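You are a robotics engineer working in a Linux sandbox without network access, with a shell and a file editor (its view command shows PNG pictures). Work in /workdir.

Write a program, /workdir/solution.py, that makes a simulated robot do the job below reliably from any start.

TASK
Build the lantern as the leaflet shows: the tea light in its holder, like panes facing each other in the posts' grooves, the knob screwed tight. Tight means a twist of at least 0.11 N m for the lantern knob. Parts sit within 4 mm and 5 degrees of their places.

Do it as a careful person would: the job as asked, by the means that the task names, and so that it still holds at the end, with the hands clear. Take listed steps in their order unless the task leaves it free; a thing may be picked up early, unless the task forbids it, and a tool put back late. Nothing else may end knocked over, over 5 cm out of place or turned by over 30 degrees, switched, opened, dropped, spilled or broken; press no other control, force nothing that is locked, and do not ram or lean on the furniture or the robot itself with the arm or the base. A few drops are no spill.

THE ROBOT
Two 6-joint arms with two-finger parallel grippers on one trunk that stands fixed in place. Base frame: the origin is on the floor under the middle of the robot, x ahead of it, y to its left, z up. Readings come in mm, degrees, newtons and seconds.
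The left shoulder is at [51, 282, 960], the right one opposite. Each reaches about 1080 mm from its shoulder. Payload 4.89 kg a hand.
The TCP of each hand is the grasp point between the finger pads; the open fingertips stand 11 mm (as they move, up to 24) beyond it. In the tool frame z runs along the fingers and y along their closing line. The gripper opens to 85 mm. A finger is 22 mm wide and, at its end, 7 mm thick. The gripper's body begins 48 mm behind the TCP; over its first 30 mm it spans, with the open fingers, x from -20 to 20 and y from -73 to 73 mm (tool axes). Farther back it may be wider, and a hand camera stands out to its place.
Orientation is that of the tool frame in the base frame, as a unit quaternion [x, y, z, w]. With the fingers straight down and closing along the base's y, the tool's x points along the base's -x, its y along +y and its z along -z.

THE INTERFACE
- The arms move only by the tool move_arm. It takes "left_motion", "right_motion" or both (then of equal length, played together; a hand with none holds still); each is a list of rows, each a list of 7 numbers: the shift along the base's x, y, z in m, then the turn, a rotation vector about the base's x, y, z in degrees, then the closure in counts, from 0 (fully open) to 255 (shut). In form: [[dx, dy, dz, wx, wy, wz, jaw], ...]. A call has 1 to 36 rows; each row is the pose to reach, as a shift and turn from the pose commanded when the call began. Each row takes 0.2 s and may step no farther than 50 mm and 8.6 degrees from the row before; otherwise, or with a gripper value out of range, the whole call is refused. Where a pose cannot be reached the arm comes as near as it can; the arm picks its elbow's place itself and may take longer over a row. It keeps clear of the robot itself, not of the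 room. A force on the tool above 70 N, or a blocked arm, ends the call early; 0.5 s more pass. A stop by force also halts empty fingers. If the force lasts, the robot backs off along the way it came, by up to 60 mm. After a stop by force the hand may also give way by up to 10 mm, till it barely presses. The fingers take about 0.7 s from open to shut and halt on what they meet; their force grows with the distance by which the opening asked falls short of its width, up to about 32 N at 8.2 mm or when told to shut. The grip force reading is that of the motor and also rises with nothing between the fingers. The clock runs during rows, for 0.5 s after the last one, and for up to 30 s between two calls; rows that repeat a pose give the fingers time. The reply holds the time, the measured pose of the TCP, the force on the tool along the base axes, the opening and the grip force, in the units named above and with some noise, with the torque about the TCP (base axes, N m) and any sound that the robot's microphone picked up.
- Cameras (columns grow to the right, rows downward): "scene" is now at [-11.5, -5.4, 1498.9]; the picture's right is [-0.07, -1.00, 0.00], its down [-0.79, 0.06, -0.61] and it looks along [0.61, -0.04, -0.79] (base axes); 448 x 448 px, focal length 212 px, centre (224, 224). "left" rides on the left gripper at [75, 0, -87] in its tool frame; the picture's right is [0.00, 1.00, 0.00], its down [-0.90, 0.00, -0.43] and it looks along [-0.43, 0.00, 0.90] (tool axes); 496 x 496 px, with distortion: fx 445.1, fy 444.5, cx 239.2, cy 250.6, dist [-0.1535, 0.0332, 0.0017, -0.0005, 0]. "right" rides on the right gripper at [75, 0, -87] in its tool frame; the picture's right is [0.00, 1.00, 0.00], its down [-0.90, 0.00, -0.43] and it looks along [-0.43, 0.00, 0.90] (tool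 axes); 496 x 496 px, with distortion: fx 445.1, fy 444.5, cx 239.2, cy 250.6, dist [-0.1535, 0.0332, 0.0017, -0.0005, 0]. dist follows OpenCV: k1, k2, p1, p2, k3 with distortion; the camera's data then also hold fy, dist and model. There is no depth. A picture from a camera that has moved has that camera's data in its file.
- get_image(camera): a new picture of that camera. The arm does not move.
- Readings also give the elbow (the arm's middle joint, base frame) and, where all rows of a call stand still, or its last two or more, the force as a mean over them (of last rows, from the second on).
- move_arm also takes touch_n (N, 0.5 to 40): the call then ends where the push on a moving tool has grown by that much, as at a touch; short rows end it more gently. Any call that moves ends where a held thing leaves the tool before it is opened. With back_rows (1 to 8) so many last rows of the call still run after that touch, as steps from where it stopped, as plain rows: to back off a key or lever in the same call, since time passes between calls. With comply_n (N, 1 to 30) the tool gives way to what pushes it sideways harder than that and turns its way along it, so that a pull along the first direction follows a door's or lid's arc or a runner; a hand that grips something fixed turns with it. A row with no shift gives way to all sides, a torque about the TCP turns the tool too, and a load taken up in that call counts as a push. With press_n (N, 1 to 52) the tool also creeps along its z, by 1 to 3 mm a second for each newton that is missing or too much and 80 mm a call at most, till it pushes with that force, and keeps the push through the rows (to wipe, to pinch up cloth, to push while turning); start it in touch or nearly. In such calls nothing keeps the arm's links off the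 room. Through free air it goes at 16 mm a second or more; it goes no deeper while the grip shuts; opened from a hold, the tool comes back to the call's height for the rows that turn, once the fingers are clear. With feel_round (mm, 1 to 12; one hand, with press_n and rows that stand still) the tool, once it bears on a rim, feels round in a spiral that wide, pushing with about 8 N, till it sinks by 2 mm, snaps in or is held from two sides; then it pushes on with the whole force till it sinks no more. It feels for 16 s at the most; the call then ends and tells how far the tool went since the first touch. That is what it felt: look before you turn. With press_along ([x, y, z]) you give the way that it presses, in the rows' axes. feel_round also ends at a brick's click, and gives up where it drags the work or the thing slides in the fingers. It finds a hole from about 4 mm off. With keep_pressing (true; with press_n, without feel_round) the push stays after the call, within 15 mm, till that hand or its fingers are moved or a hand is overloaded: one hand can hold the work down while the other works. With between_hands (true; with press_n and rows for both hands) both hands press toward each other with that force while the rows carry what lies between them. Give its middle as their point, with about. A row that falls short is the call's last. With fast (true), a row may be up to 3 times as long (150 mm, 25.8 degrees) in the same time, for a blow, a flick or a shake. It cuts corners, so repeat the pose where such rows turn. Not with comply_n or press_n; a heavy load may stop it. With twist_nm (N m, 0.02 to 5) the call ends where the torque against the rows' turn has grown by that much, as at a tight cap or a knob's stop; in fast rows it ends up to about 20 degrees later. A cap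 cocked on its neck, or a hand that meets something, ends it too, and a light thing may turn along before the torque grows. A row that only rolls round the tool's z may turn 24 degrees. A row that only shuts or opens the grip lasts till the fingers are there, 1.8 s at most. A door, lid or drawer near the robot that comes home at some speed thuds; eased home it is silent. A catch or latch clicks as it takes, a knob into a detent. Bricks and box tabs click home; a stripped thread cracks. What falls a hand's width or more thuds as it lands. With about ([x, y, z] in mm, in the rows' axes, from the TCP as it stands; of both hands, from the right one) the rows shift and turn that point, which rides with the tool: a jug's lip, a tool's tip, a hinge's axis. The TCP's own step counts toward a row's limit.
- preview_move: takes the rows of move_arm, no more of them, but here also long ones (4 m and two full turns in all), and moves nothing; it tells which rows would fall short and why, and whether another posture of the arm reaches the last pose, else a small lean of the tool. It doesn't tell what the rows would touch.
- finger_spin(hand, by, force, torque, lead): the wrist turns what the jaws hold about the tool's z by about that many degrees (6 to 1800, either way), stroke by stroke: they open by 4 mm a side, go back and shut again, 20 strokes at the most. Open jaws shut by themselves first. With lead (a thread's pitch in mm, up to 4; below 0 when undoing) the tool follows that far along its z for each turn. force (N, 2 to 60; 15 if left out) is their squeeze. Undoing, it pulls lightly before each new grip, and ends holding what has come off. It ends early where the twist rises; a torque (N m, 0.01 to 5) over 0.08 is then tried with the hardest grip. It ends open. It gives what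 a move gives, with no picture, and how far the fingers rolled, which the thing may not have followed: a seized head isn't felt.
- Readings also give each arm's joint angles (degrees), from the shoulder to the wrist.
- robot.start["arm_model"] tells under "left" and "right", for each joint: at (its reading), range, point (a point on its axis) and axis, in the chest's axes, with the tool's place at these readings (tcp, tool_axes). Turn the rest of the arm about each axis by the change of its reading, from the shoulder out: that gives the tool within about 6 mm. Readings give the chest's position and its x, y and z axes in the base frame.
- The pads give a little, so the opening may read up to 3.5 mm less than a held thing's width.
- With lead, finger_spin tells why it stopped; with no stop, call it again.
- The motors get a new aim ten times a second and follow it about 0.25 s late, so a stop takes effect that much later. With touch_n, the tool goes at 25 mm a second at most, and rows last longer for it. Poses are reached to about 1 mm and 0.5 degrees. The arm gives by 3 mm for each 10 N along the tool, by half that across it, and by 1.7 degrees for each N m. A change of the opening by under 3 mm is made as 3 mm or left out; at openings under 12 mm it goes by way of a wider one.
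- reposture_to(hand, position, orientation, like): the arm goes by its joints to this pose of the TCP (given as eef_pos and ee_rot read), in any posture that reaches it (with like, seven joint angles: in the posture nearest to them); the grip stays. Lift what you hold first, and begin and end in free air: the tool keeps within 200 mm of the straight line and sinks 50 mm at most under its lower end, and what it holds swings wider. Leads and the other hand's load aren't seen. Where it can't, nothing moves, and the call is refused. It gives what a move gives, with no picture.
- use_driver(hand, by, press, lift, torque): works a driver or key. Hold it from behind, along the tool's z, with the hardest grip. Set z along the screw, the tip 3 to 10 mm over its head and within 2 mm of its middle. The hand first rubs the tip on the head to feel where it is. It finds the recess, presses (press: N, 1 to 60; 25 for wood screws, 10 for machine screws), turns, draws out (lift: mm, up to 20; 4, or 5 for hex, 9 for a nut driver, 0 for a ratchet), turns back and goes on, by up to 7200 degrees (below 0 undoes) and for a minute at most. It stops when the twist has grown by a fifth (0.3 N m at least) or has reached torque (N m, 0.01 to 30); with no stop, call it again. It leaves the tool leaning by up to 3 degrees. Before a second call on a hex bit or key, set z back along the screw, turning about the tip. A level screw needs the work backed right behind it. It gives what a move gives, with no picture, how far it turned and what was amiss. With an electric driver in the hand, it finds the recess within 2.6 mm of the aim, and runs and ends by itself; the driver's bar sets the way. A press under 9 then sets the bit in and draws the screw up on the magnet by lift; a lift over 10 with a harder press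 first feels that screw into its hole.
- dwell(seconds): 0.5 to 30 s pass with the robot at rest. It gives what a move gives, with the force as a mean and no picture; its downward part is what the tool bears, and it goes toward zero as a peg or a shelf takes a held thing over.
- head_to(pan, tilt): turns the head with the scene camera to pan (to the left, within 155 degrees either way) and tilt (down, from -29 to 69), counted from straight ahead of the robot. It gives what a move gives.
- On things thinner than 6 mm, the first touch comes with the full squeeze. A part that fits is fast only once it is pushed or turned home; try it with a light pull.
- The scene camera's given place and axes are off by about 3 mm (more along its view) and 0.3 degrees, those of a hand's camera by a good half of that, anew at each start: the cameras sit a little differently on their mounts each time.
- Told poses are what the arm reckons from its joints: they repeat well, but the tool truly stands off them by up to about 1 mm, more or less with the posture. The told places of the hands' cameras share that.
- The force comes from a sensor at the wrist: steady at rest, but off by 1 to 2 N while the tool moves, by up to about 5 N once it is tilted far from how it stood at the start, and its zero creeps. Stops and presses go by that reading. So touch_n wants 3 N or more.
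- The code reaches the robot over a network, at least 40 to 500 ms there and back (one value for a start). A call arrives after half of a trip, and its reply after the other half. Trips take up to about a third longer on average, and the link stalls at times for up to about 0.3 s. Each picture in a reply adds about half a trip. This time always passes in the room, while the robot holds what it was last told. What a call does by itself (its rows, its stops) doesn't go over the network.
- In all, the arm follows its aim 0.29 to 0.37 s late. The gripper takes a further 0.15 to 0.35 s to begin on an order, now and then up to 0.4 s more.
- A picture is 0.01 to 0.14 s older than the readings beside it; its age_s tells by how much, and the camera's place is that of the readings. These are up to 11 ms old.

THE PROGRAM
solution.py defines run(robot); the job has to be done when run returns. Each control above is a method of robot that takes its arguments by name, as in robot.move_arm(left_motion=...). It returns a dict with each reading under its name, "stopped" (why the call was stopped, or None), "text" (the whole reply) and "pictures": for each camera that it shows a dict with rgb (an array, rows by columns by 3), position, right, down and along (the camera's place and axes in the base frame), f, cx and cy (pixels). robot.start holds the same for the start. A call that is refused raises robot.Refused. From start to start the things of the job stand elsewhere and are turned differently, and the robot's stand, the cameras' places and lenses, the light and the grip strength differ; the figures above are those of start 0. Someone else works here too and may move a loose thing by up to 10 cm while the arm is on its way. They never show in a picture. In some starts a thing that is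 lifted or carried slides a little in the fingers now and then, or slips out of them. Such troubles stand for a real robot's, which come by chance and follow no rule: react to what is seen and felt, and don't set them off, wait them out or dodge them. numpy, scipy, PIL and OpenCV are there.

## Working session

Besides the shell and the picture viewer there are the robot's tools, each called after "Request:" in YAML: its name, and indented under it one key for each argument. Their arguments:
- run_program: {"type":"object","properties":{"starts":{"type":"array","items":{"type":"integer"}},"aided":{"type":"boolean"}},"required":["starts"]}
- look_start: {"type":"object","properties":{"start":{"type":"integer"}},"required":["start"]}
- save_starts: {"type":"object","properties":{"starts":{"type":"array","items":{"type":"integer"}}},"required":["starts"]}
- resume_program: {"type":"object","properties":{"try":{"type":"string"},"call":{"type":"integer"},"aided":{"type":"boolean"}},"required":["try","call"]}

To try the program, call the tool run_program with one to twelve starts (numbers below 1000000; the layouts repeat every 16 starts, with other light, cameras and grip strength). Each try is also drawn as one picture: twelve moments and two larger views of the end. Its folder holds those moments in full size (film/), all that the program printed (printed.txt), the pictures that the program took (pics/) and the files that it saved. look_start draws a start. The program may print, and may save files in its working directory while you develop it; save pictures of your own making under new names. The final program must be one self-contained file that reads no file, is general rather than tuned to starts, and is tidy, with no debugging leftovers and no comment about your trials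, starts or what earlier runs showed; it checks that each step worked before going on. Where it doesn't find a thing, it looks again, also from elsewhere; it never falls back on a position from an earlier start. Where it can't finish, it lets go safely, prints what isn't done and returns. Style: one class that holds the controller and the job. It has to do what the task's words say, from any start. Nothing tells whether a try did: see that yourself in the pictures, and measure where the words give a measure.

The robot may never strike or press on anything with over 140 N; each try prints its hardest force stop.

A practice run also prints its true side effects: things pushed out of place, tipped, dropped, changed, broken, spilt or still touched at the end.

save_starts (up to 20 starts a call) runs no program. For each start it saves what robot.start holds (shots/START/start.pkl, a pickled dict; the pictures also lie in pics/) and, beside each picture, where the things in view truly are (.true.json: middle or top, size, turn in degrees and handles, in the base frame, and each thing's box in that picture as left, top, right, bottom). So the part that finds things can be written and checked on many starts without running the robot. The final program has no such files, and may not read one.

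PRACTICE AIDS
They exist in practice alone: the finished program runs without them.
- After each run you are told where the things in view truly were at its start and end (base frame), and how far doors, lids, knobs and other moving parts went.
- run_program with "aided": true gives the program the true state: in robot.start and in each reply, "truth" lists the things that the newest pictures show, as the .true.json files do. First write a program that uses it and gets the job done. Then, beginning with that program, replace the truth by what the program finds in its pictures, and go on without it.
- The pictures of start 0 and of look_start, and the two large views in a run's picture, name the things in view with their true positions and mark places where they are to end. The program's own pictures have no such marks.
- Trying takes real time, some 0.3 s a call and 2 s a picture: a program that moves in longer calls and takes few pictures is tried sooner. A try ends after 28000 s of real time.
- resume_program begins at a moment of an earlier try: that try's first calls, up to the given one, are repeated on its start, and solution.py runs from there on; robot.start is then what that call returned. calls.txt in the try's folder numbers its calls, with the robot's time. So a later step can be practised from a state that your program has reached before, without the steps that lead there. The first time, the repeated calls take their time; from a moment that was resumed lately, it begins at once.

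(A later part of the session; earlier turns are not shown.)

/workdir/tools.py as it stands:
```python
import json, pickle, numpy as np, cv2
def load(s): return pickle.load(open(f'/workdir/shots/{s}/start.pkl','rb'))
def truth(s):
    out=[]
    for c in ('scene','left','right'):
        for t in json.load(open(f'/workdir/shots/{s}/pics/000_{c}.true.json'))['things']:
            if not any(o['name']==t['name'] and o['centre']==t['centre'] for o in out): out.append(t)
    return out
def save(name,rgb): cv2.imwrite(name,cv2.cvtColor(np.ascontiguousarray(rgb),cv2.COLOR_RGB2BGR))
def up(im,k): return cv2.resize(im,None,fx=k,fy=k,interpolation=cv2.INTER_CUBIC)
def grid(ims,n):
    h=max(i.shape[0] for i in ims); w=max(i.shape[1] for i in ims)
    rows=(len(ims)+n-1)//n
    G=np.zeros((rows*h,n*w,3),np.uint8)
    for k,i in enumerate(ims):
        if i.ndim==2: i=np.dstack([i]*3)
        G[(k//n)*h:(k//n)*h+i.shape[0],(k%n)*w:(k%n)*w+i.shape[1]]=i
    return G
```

View /workdir/tmp/scenes.png

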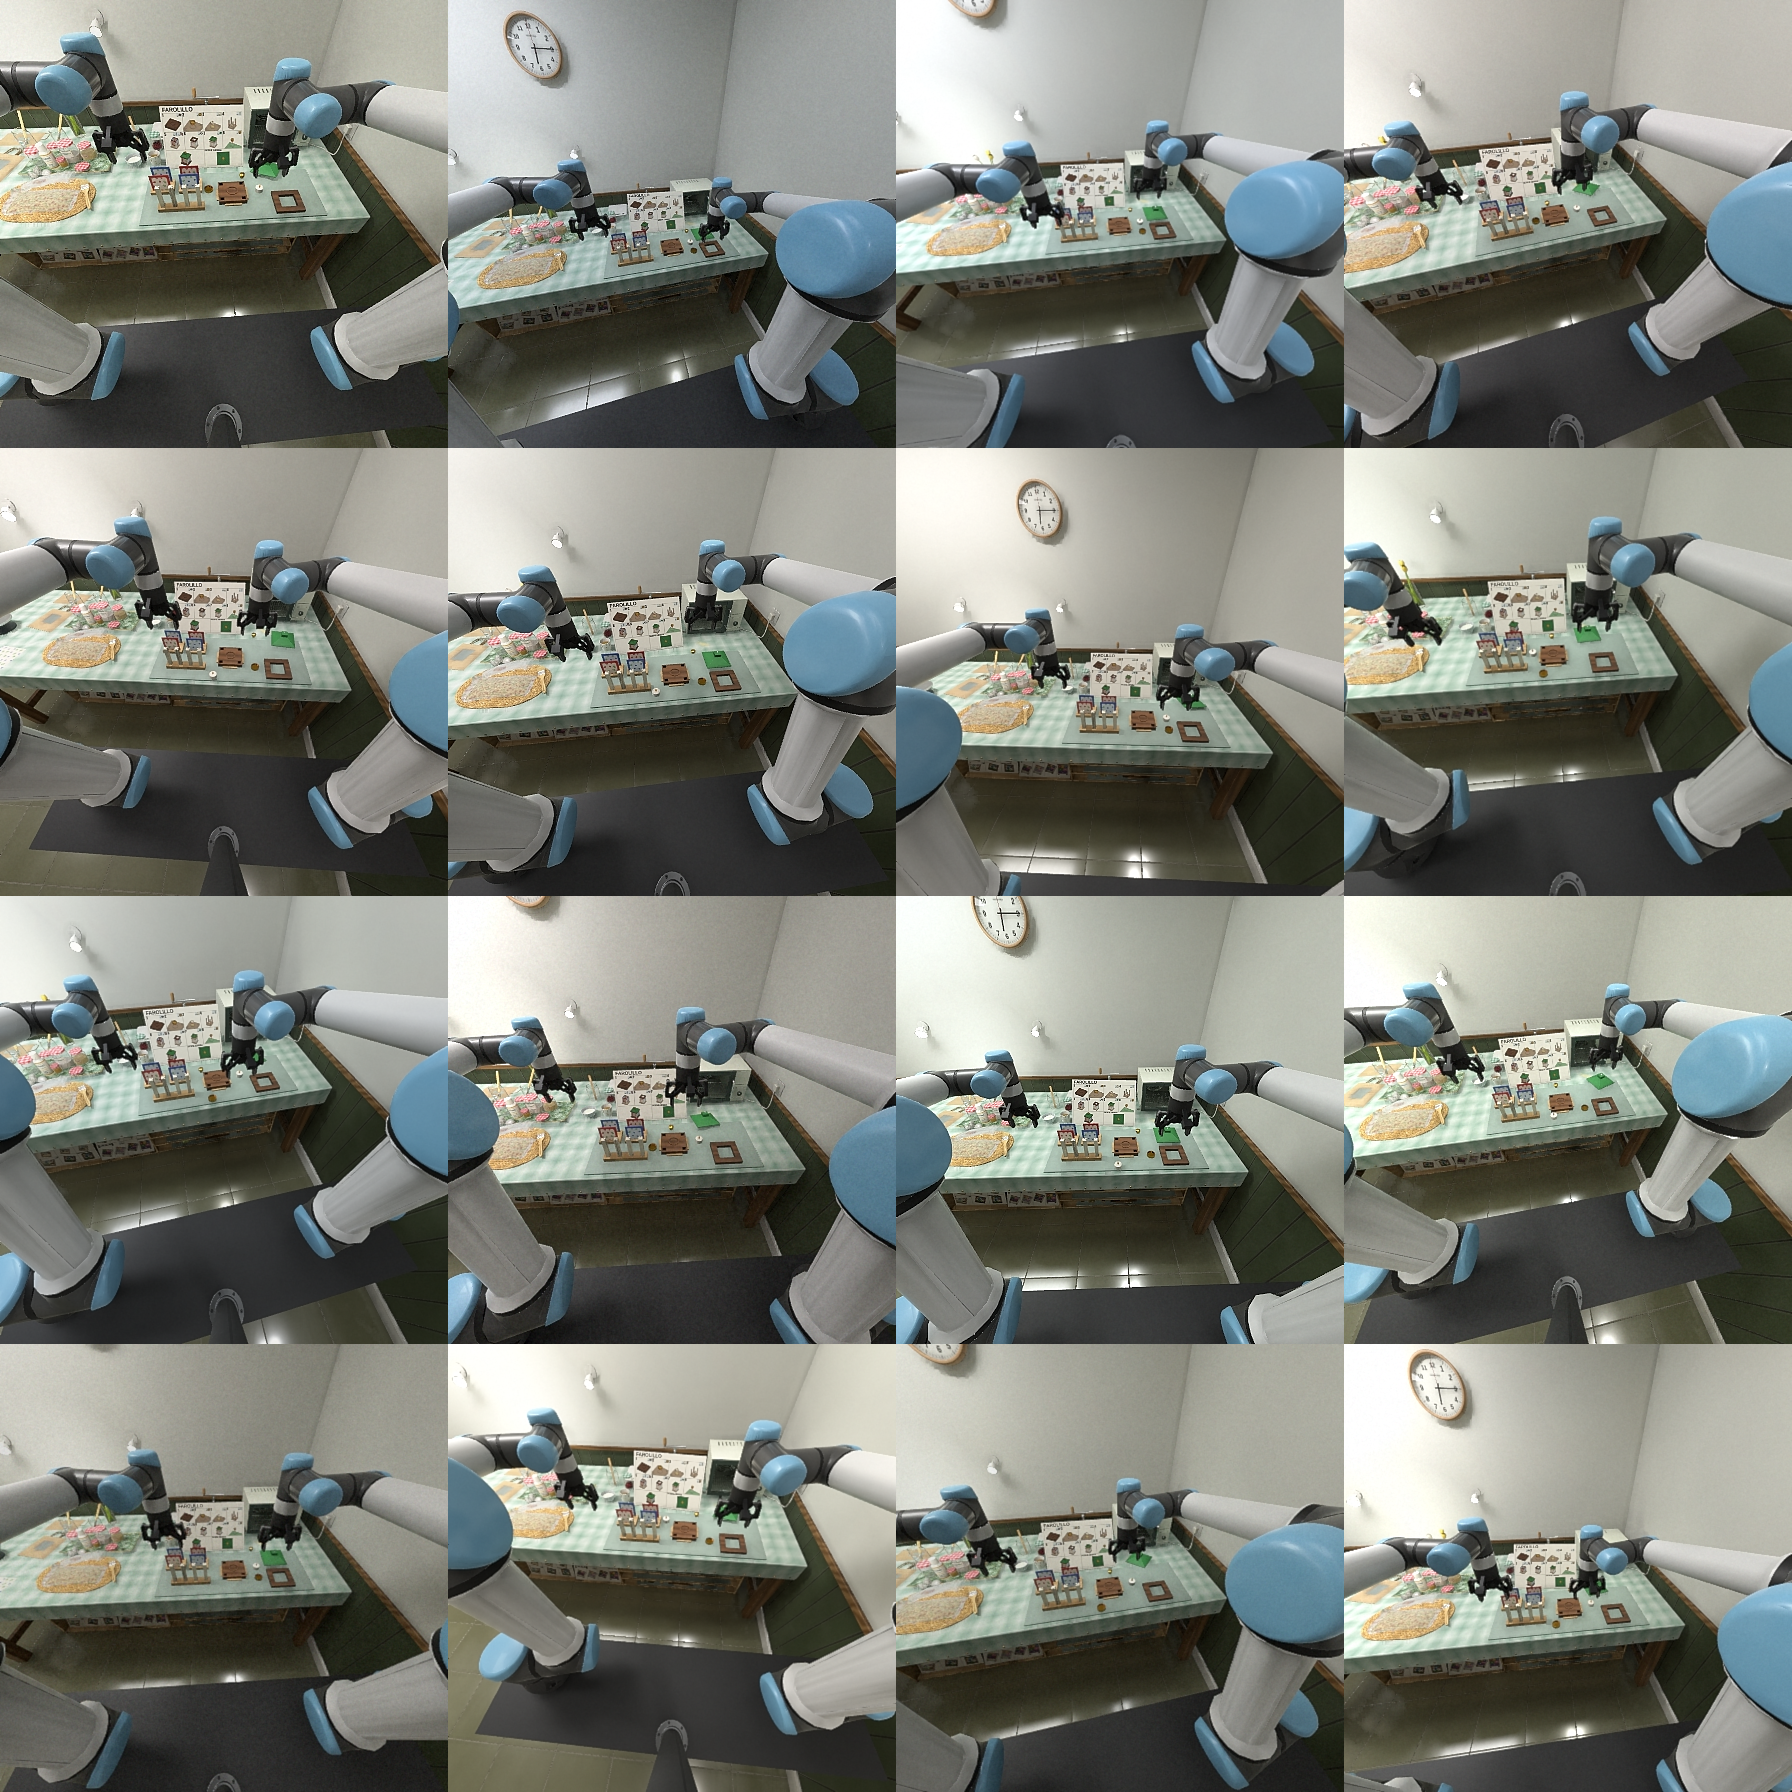

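View /workdir/tmp/a.png

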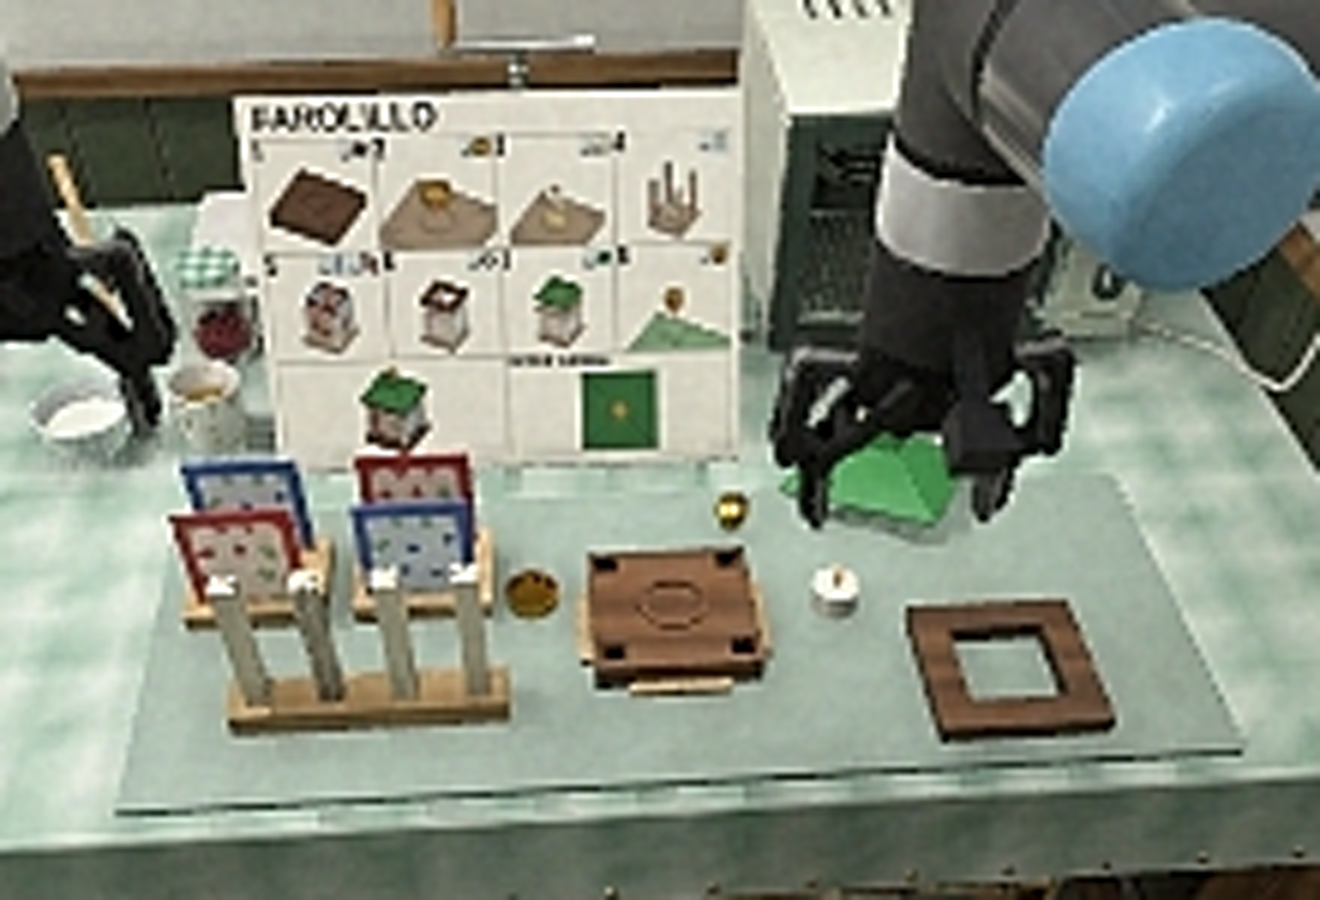

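View /workdir/tmp/b.png

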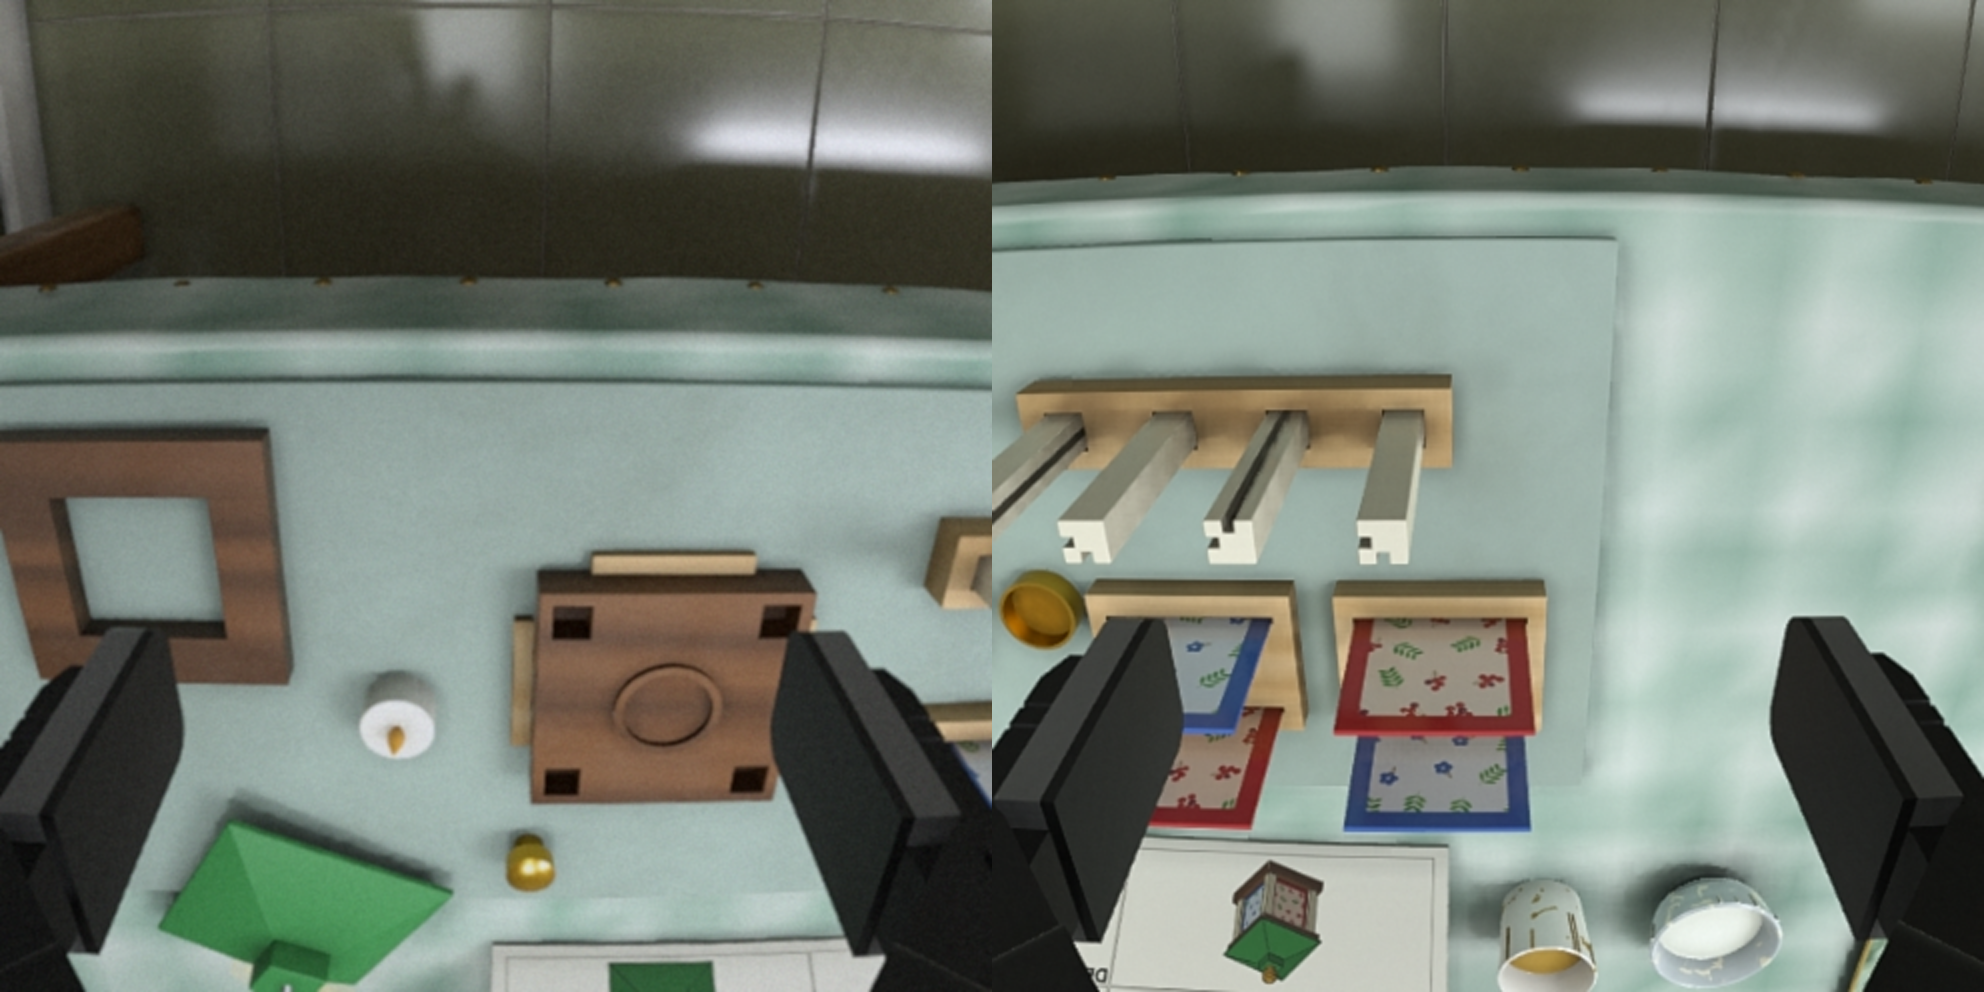

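```bash
cd /workdir; cat > lib.py <<'EOF'
import numpy as np, cv2, pickle
from scipy.spatial.transform import Rotation as Rot
DOWN = np.diag([-1.0, 1.0, -1.0])
def rz(d): return Rot.from_euler('z', d, degrees=True).as_matrix()
def ry(d): return Rot.from_euler('y', d, degrees=True).as_matrix()
def rx(d): return Rot.from_euler('x', d, degrees=True).as_matrix()
CAM_P=np.array([75.,0,-87]); CAM_A=np.array([-0.43,0,0.9]); CAM_A/=np.linalg.norm(CAM_A)
class B:
    def __init__(s, robot):
        s.robot=robot; s.r=robot.start; s.jaw={'left':0,'right':0}; s.n=0
    def pos(s,h): return np.array(s.r[h+'_eef_pos'],float)
    def rot(s,h): return Rot.from_quat(s.r[h+'_ee_rot']).as_matrix()
    def rows(s,h,p,R,step=45,astep=8):
        d=np.array(p,float)-s.pos(h)
        w=Rot.from_matrix(R@s.rot(h).T).as_rotvec(degrees=True)
        n=int(max(1,np.ceil(np.linalg.norm(d)/step),np.ceil(np.linalg.norm(w)/astep)))
        return [[*(d*k/n/1000),*(w*k/n),s.jaw[h]] for k in range(1,n+1)]
    def go(s,h,p,R=None,step=45,**kw):
        if R is None: R=s.rot(h)
        rows=s.rows(h,p,R,step)
        s.r=s.robot.move_arm(**{h+'_motion':rows},**kw)
        print('go',h,np.round(p,1),'->',s.pos(h),'rot err',np.round(Rot.from_matrix(R@s.rot(h).T).as_rotvec(degrees=True),2),s.r['stopped'],s.r[h+'_ft_force'],s.r['clock'],list(s.r.get('pictures',{})))
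        return s.r
    def grip(s,h,j):
        s.jaw[h]=j
        s.r=s.robot.move_arm(**{h+'_motion':[[0,0,0,0,0,0,j]]})
        print('grip',h,j,s.r[h+'_finger_gap'],s.r[h+'_gripper_force'],s.r['clock'])
    def pic(s,h,name=None):
        r=s.robot.get_image(camera=h)
        p=r['pictures'][h]
        s.n+=1
        pickle.dump((p,{k:v for k,v in s.r.items() if k!='pictures'},r.get('truth')),open(f'x{s.n:02d}_{name or h}.pkl','wb'))
        return p
    def look(s,h,target,R,dist,name=None):
        cam=np.array(target,float)-R@CAM_A*dist
        s.go(h,cam-R@CAM_P,R)
        return s.pic(h,name)
EOF
cat > mk.sh <<'EOF'
#!/bin/bash
cat lib.py $1 > solution.py
EOF
chmod +x mk.sh
cat > e1.py <<'EOF'
def run(robot):
    b=B(robot)
    print(robot.start.get('truth'))
    print([a for a in dir(robot) if not a.startswith('_')])
    b.go('left',[580,400,1100],DOWN)
    print(b.r['text'])
    R=ry(-45)@DOWN
    b.go('right',[700,-80,1080],R)
    b.pic('right','leaf')
    for y in (20,-150):
        for z in (1080,980):
            b.go('right',[850,y,z],R)
            b.pic('right','leaf')
    b.go('right',[700,-80,1080],DOWN)
    b.go('right',[730,-100,1000],DOWN); b.pic('right','base')
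    b.go('right',[730,-100,880],DOWN); b.pic('right','base')
    b.go('right',[657,-355,1000],DOWN);
    b.go('right',[657,-355,880],DOWN); b.pic('right','frame')
    b.go('right',[657,-355,1000],DOWN);
    b.go('right',[860,-303,950],DOWN); b.pic('right','roof')
    b.go('right',[800,-303,900],ry(-30)@DOWN); b.pic('right','roof')
    b.go('right',[800,-303,1000],DOWN)
    b.go('right',[851,-164,870],DOWN); b.pic('right','knob')
    b.go('right',[745,-235,870],DOWN); b.pic('right','light')
    b.go('right',[600,-300,1050],DOWN)
    b.go('left',[655,137,1000],DOWN); b.pic('left','posts')
    b.go('left',[655,165,940],DOWN); b.pic('left','posts')
    b.go('left',[790,167,1000],DOWN); b.pic('left','panes')
    b.go('left',[790,167,950],rz(90)@DOWN); b.pic('left','panes')
    b.go('left',[766,12,950],DOWN); b.pic('left','holder')
    for j in (50,100,150,200,220,240,255,0):
        b.grip('left',j)
    print(b.r['text'])
EOF
./mk.sh e1.py
```

```text
(no output)
```

Request:
run_program:
  starts: [0]
  aided: true

```text
start 0: the program ran to its end; ended at 70 s after 48 calls; force stops 0; side effects: none; picture: runs/002_start0/film.png
truly, at the start (base frame, mm): tea light holder middle [766.0, 12.0, 776.0], turned -65.0 degrees; battery tea light middle [745.0, -235.0, 790.0], turned -90.0 degrees; lantern post middle [655.0, 55.0, 836.0], turned 0.0 degrees; lantern post middle [655.0, 110.0, 836.0], turned -90.0 degrees; lantern post middle [655.0, 165.0, 836.0], turned 180.0 degrees; lantern post middle [655.0, 220.0, 836.0], turned -90.0 degrees; berry pane middle [766.0, 235.0, 821.0], turned -90.0 degrees; blue flower pane middle [766.0, 100.0, 821.0], turned -90.0 degrees; berry pane middle [826.0, 100.0, 821.0], turned -90.0 degrees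; blue flower pane middle [826.0, 235.0, 821.0], turned -90.0 degrees; lantern top frame middle [657.0, -355.0, 777.0], turned -90.0 degrees; lantern roof middle [906.0, -303.0, 802.0], turned -30.0 degrees; lantern knob middle [851.0, -164.0, 783.0], turned -115.0 degrees; lantern base middle [730.0, -100.0, 783.0], turned -90.0 degrees; lantern work board middle [735.0, -100.0, 775.0], turned -90.0 degrees
truly, at the end (base frame, mm): tea light holder middle [766.0, 12.0, 776.0], turned -65.0 degrees; battery tea light middle [745.0, -235.0, 790.0], turned -90.0 degrees; lantern post middle [655.0, 55.0, 836.0], turned 0.0 degrees; lantern post middle [655.0, 110.0, 836.0], turned -90.0 degrees; lantern post middle [655.0, 165.0, 836.0], turned 180.0 degrees; lantern post middle [655.0, 220.0, 836.0], turned -90.0 degrees; berry pane middle [766.0, 235.0, 821.0], turned -90.0 degrees; blue flower pane middle [766.0, 100.0, 821.0], turned -90.0 degrees; berry pane middle [826.0, 100.0, 821.0], turned -90.0 degrees; blue flower pane middle [826.0, 235.0, 821.0], turned -90.0 degrees; lantern top frame middle [657.0, -355.0, 777.0], turned -90.0 degrees; lantern roof middle [906.0, -303.0, 802.0], turned -30.0 degrees; lantern knob middle [851.0, -164.0, 783.0], turned -115.0 degrees; lantern work board middle [735.0, -100.0, 775.0], turned -90.0 degrees; lantern base middle [730.0, -100.0, 783.0], turned -90.0 degrees; lantern leaflet middle [1049.0, 24.0, 893.0], turned -91.0 degrees
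truly, parts that move: drying box door turns from 0 (shut) to 110 (open) degrees: 0 at the start, 0 to 0 on the way, 0 at the end
 0.3, 0.6] 22.6 []
go right [ 657 -355  880] -> [ 657.3 -354.7  880. ] rot err [ 0.   -0.11  0.  ] None [-0.4, -0.6, 0.2] 24.2 []
go right [ 657 -355 1000] -> [ 657.  -355.7 1000.1] rot err [0.11 0.11 0.  ] None [-0.3, 0.2, -0.2] 26.4 []
go right [ 860 -303  950] -> [ 859.9 -302.3  949.4] rot err [ 0.11 -0.23  0.  ] None [-0.3, 0.3, 0.0] 28.4 []
go right [ 800 -303  900] -> [ 800.3 -303.5  901.1] rot err [-0.22  0.02 -0.06] None [0.4, 0.2, -1.0] 30.7 []
go right [ 800 -303 1000] -> [ 799.8 -302.5  999.3] rot err [-0.11  0.11  0.  ] None [0.0, -0.1, -0.4] 33.0 []
go right [ 851 -164  870] -> [ 850.9 -164.8  869.4] rot err [ 0.23 -0.23  0.  ] None [0.2, 0.0, 0.0] 35.2 []
go right [ 745 -235  870] -> [ 745.7 -234.4  870.6] rot err [0.   0.11 0.  ] None [-0.1, -0.1, -0.3] 38.2 []
go right [ 600 -300 1050] -> [ 600.6 -299.8 1049.9] rot err [-0.11  0.34  0.  ] None [-0.5, 0.1, 0.0] 41.0 []
go left [ 655  137 1000] -> [654.5 136.8 999.4] rot err [ 0.   -0.23  0.  ] None [-0.3, 0.0, -0.9] 43.4 []
go left [655 165 940] -> [655.8 165.2 940.7] rot err [ 0.23 -0.11  0.11] None [-0.2, 0.5, 0.2] 45.4 []
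go left [ 790  167 1000] -> [789.6 167.6 999.6] rot err [-0.34  0.   -0.23] None [-0.4, 0.5, 0.2] 47.7 []
go left [790 167 950] -> [790.8 167.  950.3] rot err [-0.08  0.08 -0.08] None [-0.1, 0.0, 1.1] 51.6 []
go left [766  12 950] -> [765.3  11.7 950.3] rot err [0.   0.11 0.23] None [-0.5, -0.3, 0.1] 55.6 []
grip left 50 68.3 0.1 57.7
grip left 100 52.4 0.1 59.4
grip left 150 35.2 0.1 61.0
grip left 200 18.4 0.1 62.8
grip left 220 11.2 0.1 64.4
grip left 240 4.8 0.0 66.0
grip left 255 0.0 26.0 67.4
grip left 0 85.2 0.0 69.4
clock: 69.4
left_eef_pos: [765.4, 11.7, 950.4]
left_ee_rot: [0.001, 1.0, -0.001, 0.001]
left_ft_force: [-0.4, 0.0, 0.0]
left_mean force: [-0.47, -0.06, 0.06]
left_ft_torque: [0.0, -0.06, -0.01]
left_finger_gap: 85.2
left_gripper_force: 0.0
left_joint angles: [20.6, 47.8, 0.0, 50.0, 98.0, 90.0, 20.5]
left_elbow: [352.1, 302.9, 1245.1]
right_eef_pos: [599.9, -299.6, 1049.6]
right_ee_rot: [0.0, 1.0, 0.0, 0.001]
right_ft_force: [-0.1, 0.3, -0.5]
right_mean force: [-0.46, 0.44, -0.44]
right_ft_torque: [-0.05, -0.01, -0.01]
right_finger_gap: 85.2
right_gripper_force: 0.1
right_joint angles: [-1.5, 7.4, 0.0, 95.9, 103.4, 90.0, -1.5]
right_elbow: [115.1, -414.0, 1381.0]
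left joints allow a turn about the tool's z of: [190.0, -150.0]
chest position: [0.1, -0.0, 960.1]
chest axes: [[1.0, 0.0, 0.0], [0.0, 1.0, 0.0], [0.0, 0.0, 1.0]]
head pan, tilt: [-4.1, 52.5]
```

```bash
cd /workdir; ls runs/002_start0 runs/002_start0/pics; head -c 6000 runs/002_start0/printed.txt | tail -c 4000; head -20 runs/002_start0/calls.txt | cut -c1-300; python3 -c "
from tools import *
import glob
fs=sorted(glob.glob('runs/002_start0/x*.pkl'))
ims=[pickle.load(open(f,'rb'))[0]['rgb'] for f in fs]
save('tmp/a.png',grid([up(i[::-1,::-1],2) for i in ims[1:5]],2))
save('tmp/b.png',grid([up(i[::-1,::-1],2) for i in ims[5:9]],2))
save('tmp/c.png',grid([up(i[::-1,::-1],2) for i in ims[9:13]],2))
save('tmp/d.png',grid([up(i[::-1,::-1],2) for i in ims[13:17]],2))
"
```

```text
runs/002_start0:
calls.txt
film
film.png
pics
printed.txt
solution.py
x01_leaf.pkl
x02_leaf.pkl
x03_leaf.pkl
x04_leaf.pkl
x05_leaf.pkl
x06_base.pkl
x07_base.pkl
x08_frame.pkl
x09_roof.pkl
x10_roof.pkl
x11_knob.pkl
x12_light.pkl
x13_posts.pkl
x14_posts.pkl
x15_panes.pkl
x16_panes.pkl
x17_holder.pkl

runs/002_start0/pics:
000_left.json
000_left.png
000_right.json
000_right.png
000_scene.json
000_scene.png
003_right.json
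003_right.png
006_right.json
006_right.png
008_right.json
008_right.png
010_right.json
010_right.png
013_right.json
013_right.png
017_right.json
017_right.png
019_right.json
019_right.png
023_right.json
023_right.png
027_right.json
027_right.png
029_right.json
029_right.png
033_right.json
033_right.png
035_right.json
035_right.png
039_left.json
039_left.png
041_left.json
041_left.png
044_left.json
044_left.png
046_left.json
046_left.png
049_left.json
049_left.png
': [769.0, 797.0]}, {'name': 'lantern work board', 'centre': [735.0, -100.0, 775.0], 'size': [840.0, 330.0, 31.0], 'yaw': -90.0, 'tilt': 0, 'foot_top_z': [760.0, 791.0]}]
['Refused', 'start']
go left [ 580  400 1100] -> [ 580.   400.3 1100.3] rot err [0.23 0.23 0.11] None [0.3, 0.4, -0.4] 1.7 []
clock: 1.7
left_eef_pos: [580.0, 400.3, 1100.3]
left_ee_rot: [0.001, 1.0, -0.002, 0.002]
left_ft_force: [0.3, 0.4, -0.4]
left_ft_torque: [-0.05, 0.04, 0.01]
left_finger_gap: 85.2
left_gripper_force: 0.0
left_joint angles: [-12.8, 1.7, 0.0, 94.6, 96.4, 89.8, -12.9]
left_elbow: [74.0, 416.1, 1385.1]
right_eef_pos: [525.5, -194.7, 1055.5]
right_ee_rot: [0.0, 1.0, 0.0, 0.0]
right_ft_force: [0.1, 0.0, -0.3]
right_ft_torque: [0.01, 0.02, -0.01]
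right_finger_gap: 85.2
right_gripper_force: 0.1
right_joint angles: [10.8, 2.3, 0.0, 100.5, 102.9, 90.0, 10.8]
right_elbow: [76.1, -410.0, 1385.1]
left joints allow a turn about the tool's z of: [160.0, -180.0]
chest position: [0.1, 0.1, 960.1]
chest axes: [[1.0, 0.0001, 0.0], [-0.0001, 1.0, -0.0001], [0.0, 0.0001, 1.0]]
head pan, tilt: [-4.1, 52.5]
go right [ 700  -80 1080] -> [ 699.3  -79.9 1080.1] rot err [-0.09 -0.18  0.21] None [-0.3, -0.4, -0.8] 4.0 []
go right [ 850   20 1080] -> [ 850.1   19.9 1079.6] rot err [ 0.09  0.03 -0.21] None [-0.3, -0.5, -1.9] 6.6 []
go right [850  20 980] -> [850.9  19.7 980.1] rot err [ 0.03  0.28 -0.36] None [-0.1, -0.4, -1.5] 8.7 []
go right [ 850 -150 1080] -> [ 849.6 -150.2 1080.1] rot err [-0.15  0.03  0.06] None [-0.2, -0.3, -1.9] 11.2 []
go right [ 850 -150  980] -> [ 850.3 -149.4  980.3] rot err [-0.04  0.03  0.11] None [0.2, 0.1, -1.3] 13.4 []
go right [ 700  -80 1080] -> [ 700.   -80.2 1080.3] rot err [0.11 0.23 0.  ] None [-0.6, 0.3, -0.7] 16.1 []
go right [ 730 -100 1000] -> [730.1 -99.9 999.1] rot err [ 0.   -0.46  0.  ] None [-0.8, 0.0, -0.1] 17.6 []
go right [ 730 -100  880] -> [ 729.8 -100.1  880.8] rot err [0.11 0.   0.  ] None [0.1, 0.3, 0.7] 19.7 []
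go right [ 657 -355 1000] -> [ 656.7 -354.7  999.8] rot err [-0.11  0.23  0.  ] None [-0.2, 0.3, 0.6] 22.6 []
go right [ 657 -355  880] -> [ 657.3 -354.7  880. ] rot err [ 0.   -0.11  0.  ] None [-0.4, -0.6, 0.2] 24.2 []
go right [ 657 -355 1000] -> [ 657.  -355.7 1000.1] rot err [0.11 0.11 0.  ] None [-0.3, 0.2, -0.2] 26.4 []
go right [ 860 -303  950] -> [ 859.9 -302.3  949.4] rot err [ 0.11 -0.23  0.  ] None [-0.3, 0.3, 0.0] 28.4 []
go right [ 800 -303  900] -> [ 800.3 -303.5  901.1] rot err [-0.22  0.02 -0.06] None [0.4, 0.2, -1.0] 30.7 []
go right [ 800 -303 1000] -> [ 799.8 -302.5  999.3] rot err [-0.11  0.11  0.  ] None [0.0, -0.1, -0.4] 33.0 []
go right [ 851 -164  870] -> [ 850.9 -164.8  869.4] rot err [ 0.23 -0.23  0.  ] None [0.2, 0.0, 0.0] 35.2 []
go right [ 745 -235  870] -> [ 745.7 -234.4  870.6] rot err [0.   0.11 0.  ] None [-0.1, -0.1, -0.3] 38.2 []
go right [ 600 -300 1050] -> [ 600.6 -299.8 1049.9] rot err [-0.11  0.34  0.  ] None [-0.5, 0.1, 0.0] 41.0 []
go left [ 655  137 1000] -> [654.5 136.8 999.4] rot err [ 0.   -0.23  0.  ] None [-0.3, 0.0, -0.9] 43.4 []
go left [655 165 940] -> [655.8 165.2 940.7] rot err [ 0.23 -0.11  0.11] None [-0.2, 0.5, 0.2] 45.4 []
go left [ 790  167 1000] -> [789.6 167.6 999.6] rot err [-0.34  0.   -0.23] None [-0.4, 0.5, 0.2] 47.7 []
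go left [790 167 950] -> [790.8 167.  950.3] rot err [-0.08  0.08 -0.08] None [-0.1, 0.0, 1.1] 51.6 []
go left [766  12 950] -> [765.3  11.7 950.3] rot err [0.   0.11 0.23] None [-0.5, -0.3, 0.1] 55.6 []
grip left 50 68.3 0.1 57.7
grip left 100 52.4 0.1 59.4
grip left 150 35.2 0.1 61.0
grip left 200 18.4 0.1 62.8
grip left 220 11.2 0.1 64.4
grip left 240 4.8 0.0 66.0
grip left 255 0.0 26.0 67.4
grip left 0 85.2 0.0 69.4
clock: 69.4
left_eef_pos: [765.4, 11.7, 950.4]
left_ee_rot: [0.001, 1.0, -0.001, 0.001]
left_ft_force: [-0.4, 0.0, 0.0]
left_mean force: [-0.47, -0.06, 0.06]
left_ft_torque: [0.0, -0.06, -0.01]
left_finger_gap: 85.2
left_gripper_force: 0.0
left_joint angles: [20.6, 47.8, 0.0, 50.0, 98.0, 90.0, 20.5]
left_elb1 1.7 s move_arm
2 4.0 s move_arm
3 4.4 s get_image
4 6.6 s move_arm
5 6.9 s get_image
6 8.7 s move_arm
7 9.1 s get_image
8 11.2 s move_arm
9 11.6 s get_image
10 13.4 s move_arm
11 13.7 s get_image
12 16.1 s move_arm
13 17.6 s move_arm
14 17.9 s get_image
15 19.7 s move_arm
16 20.0 s get_image
17 22.6 s move_arm
18 24.2 s move_arm
19 24.6 s get_image
20 26.4 s move_arm
```

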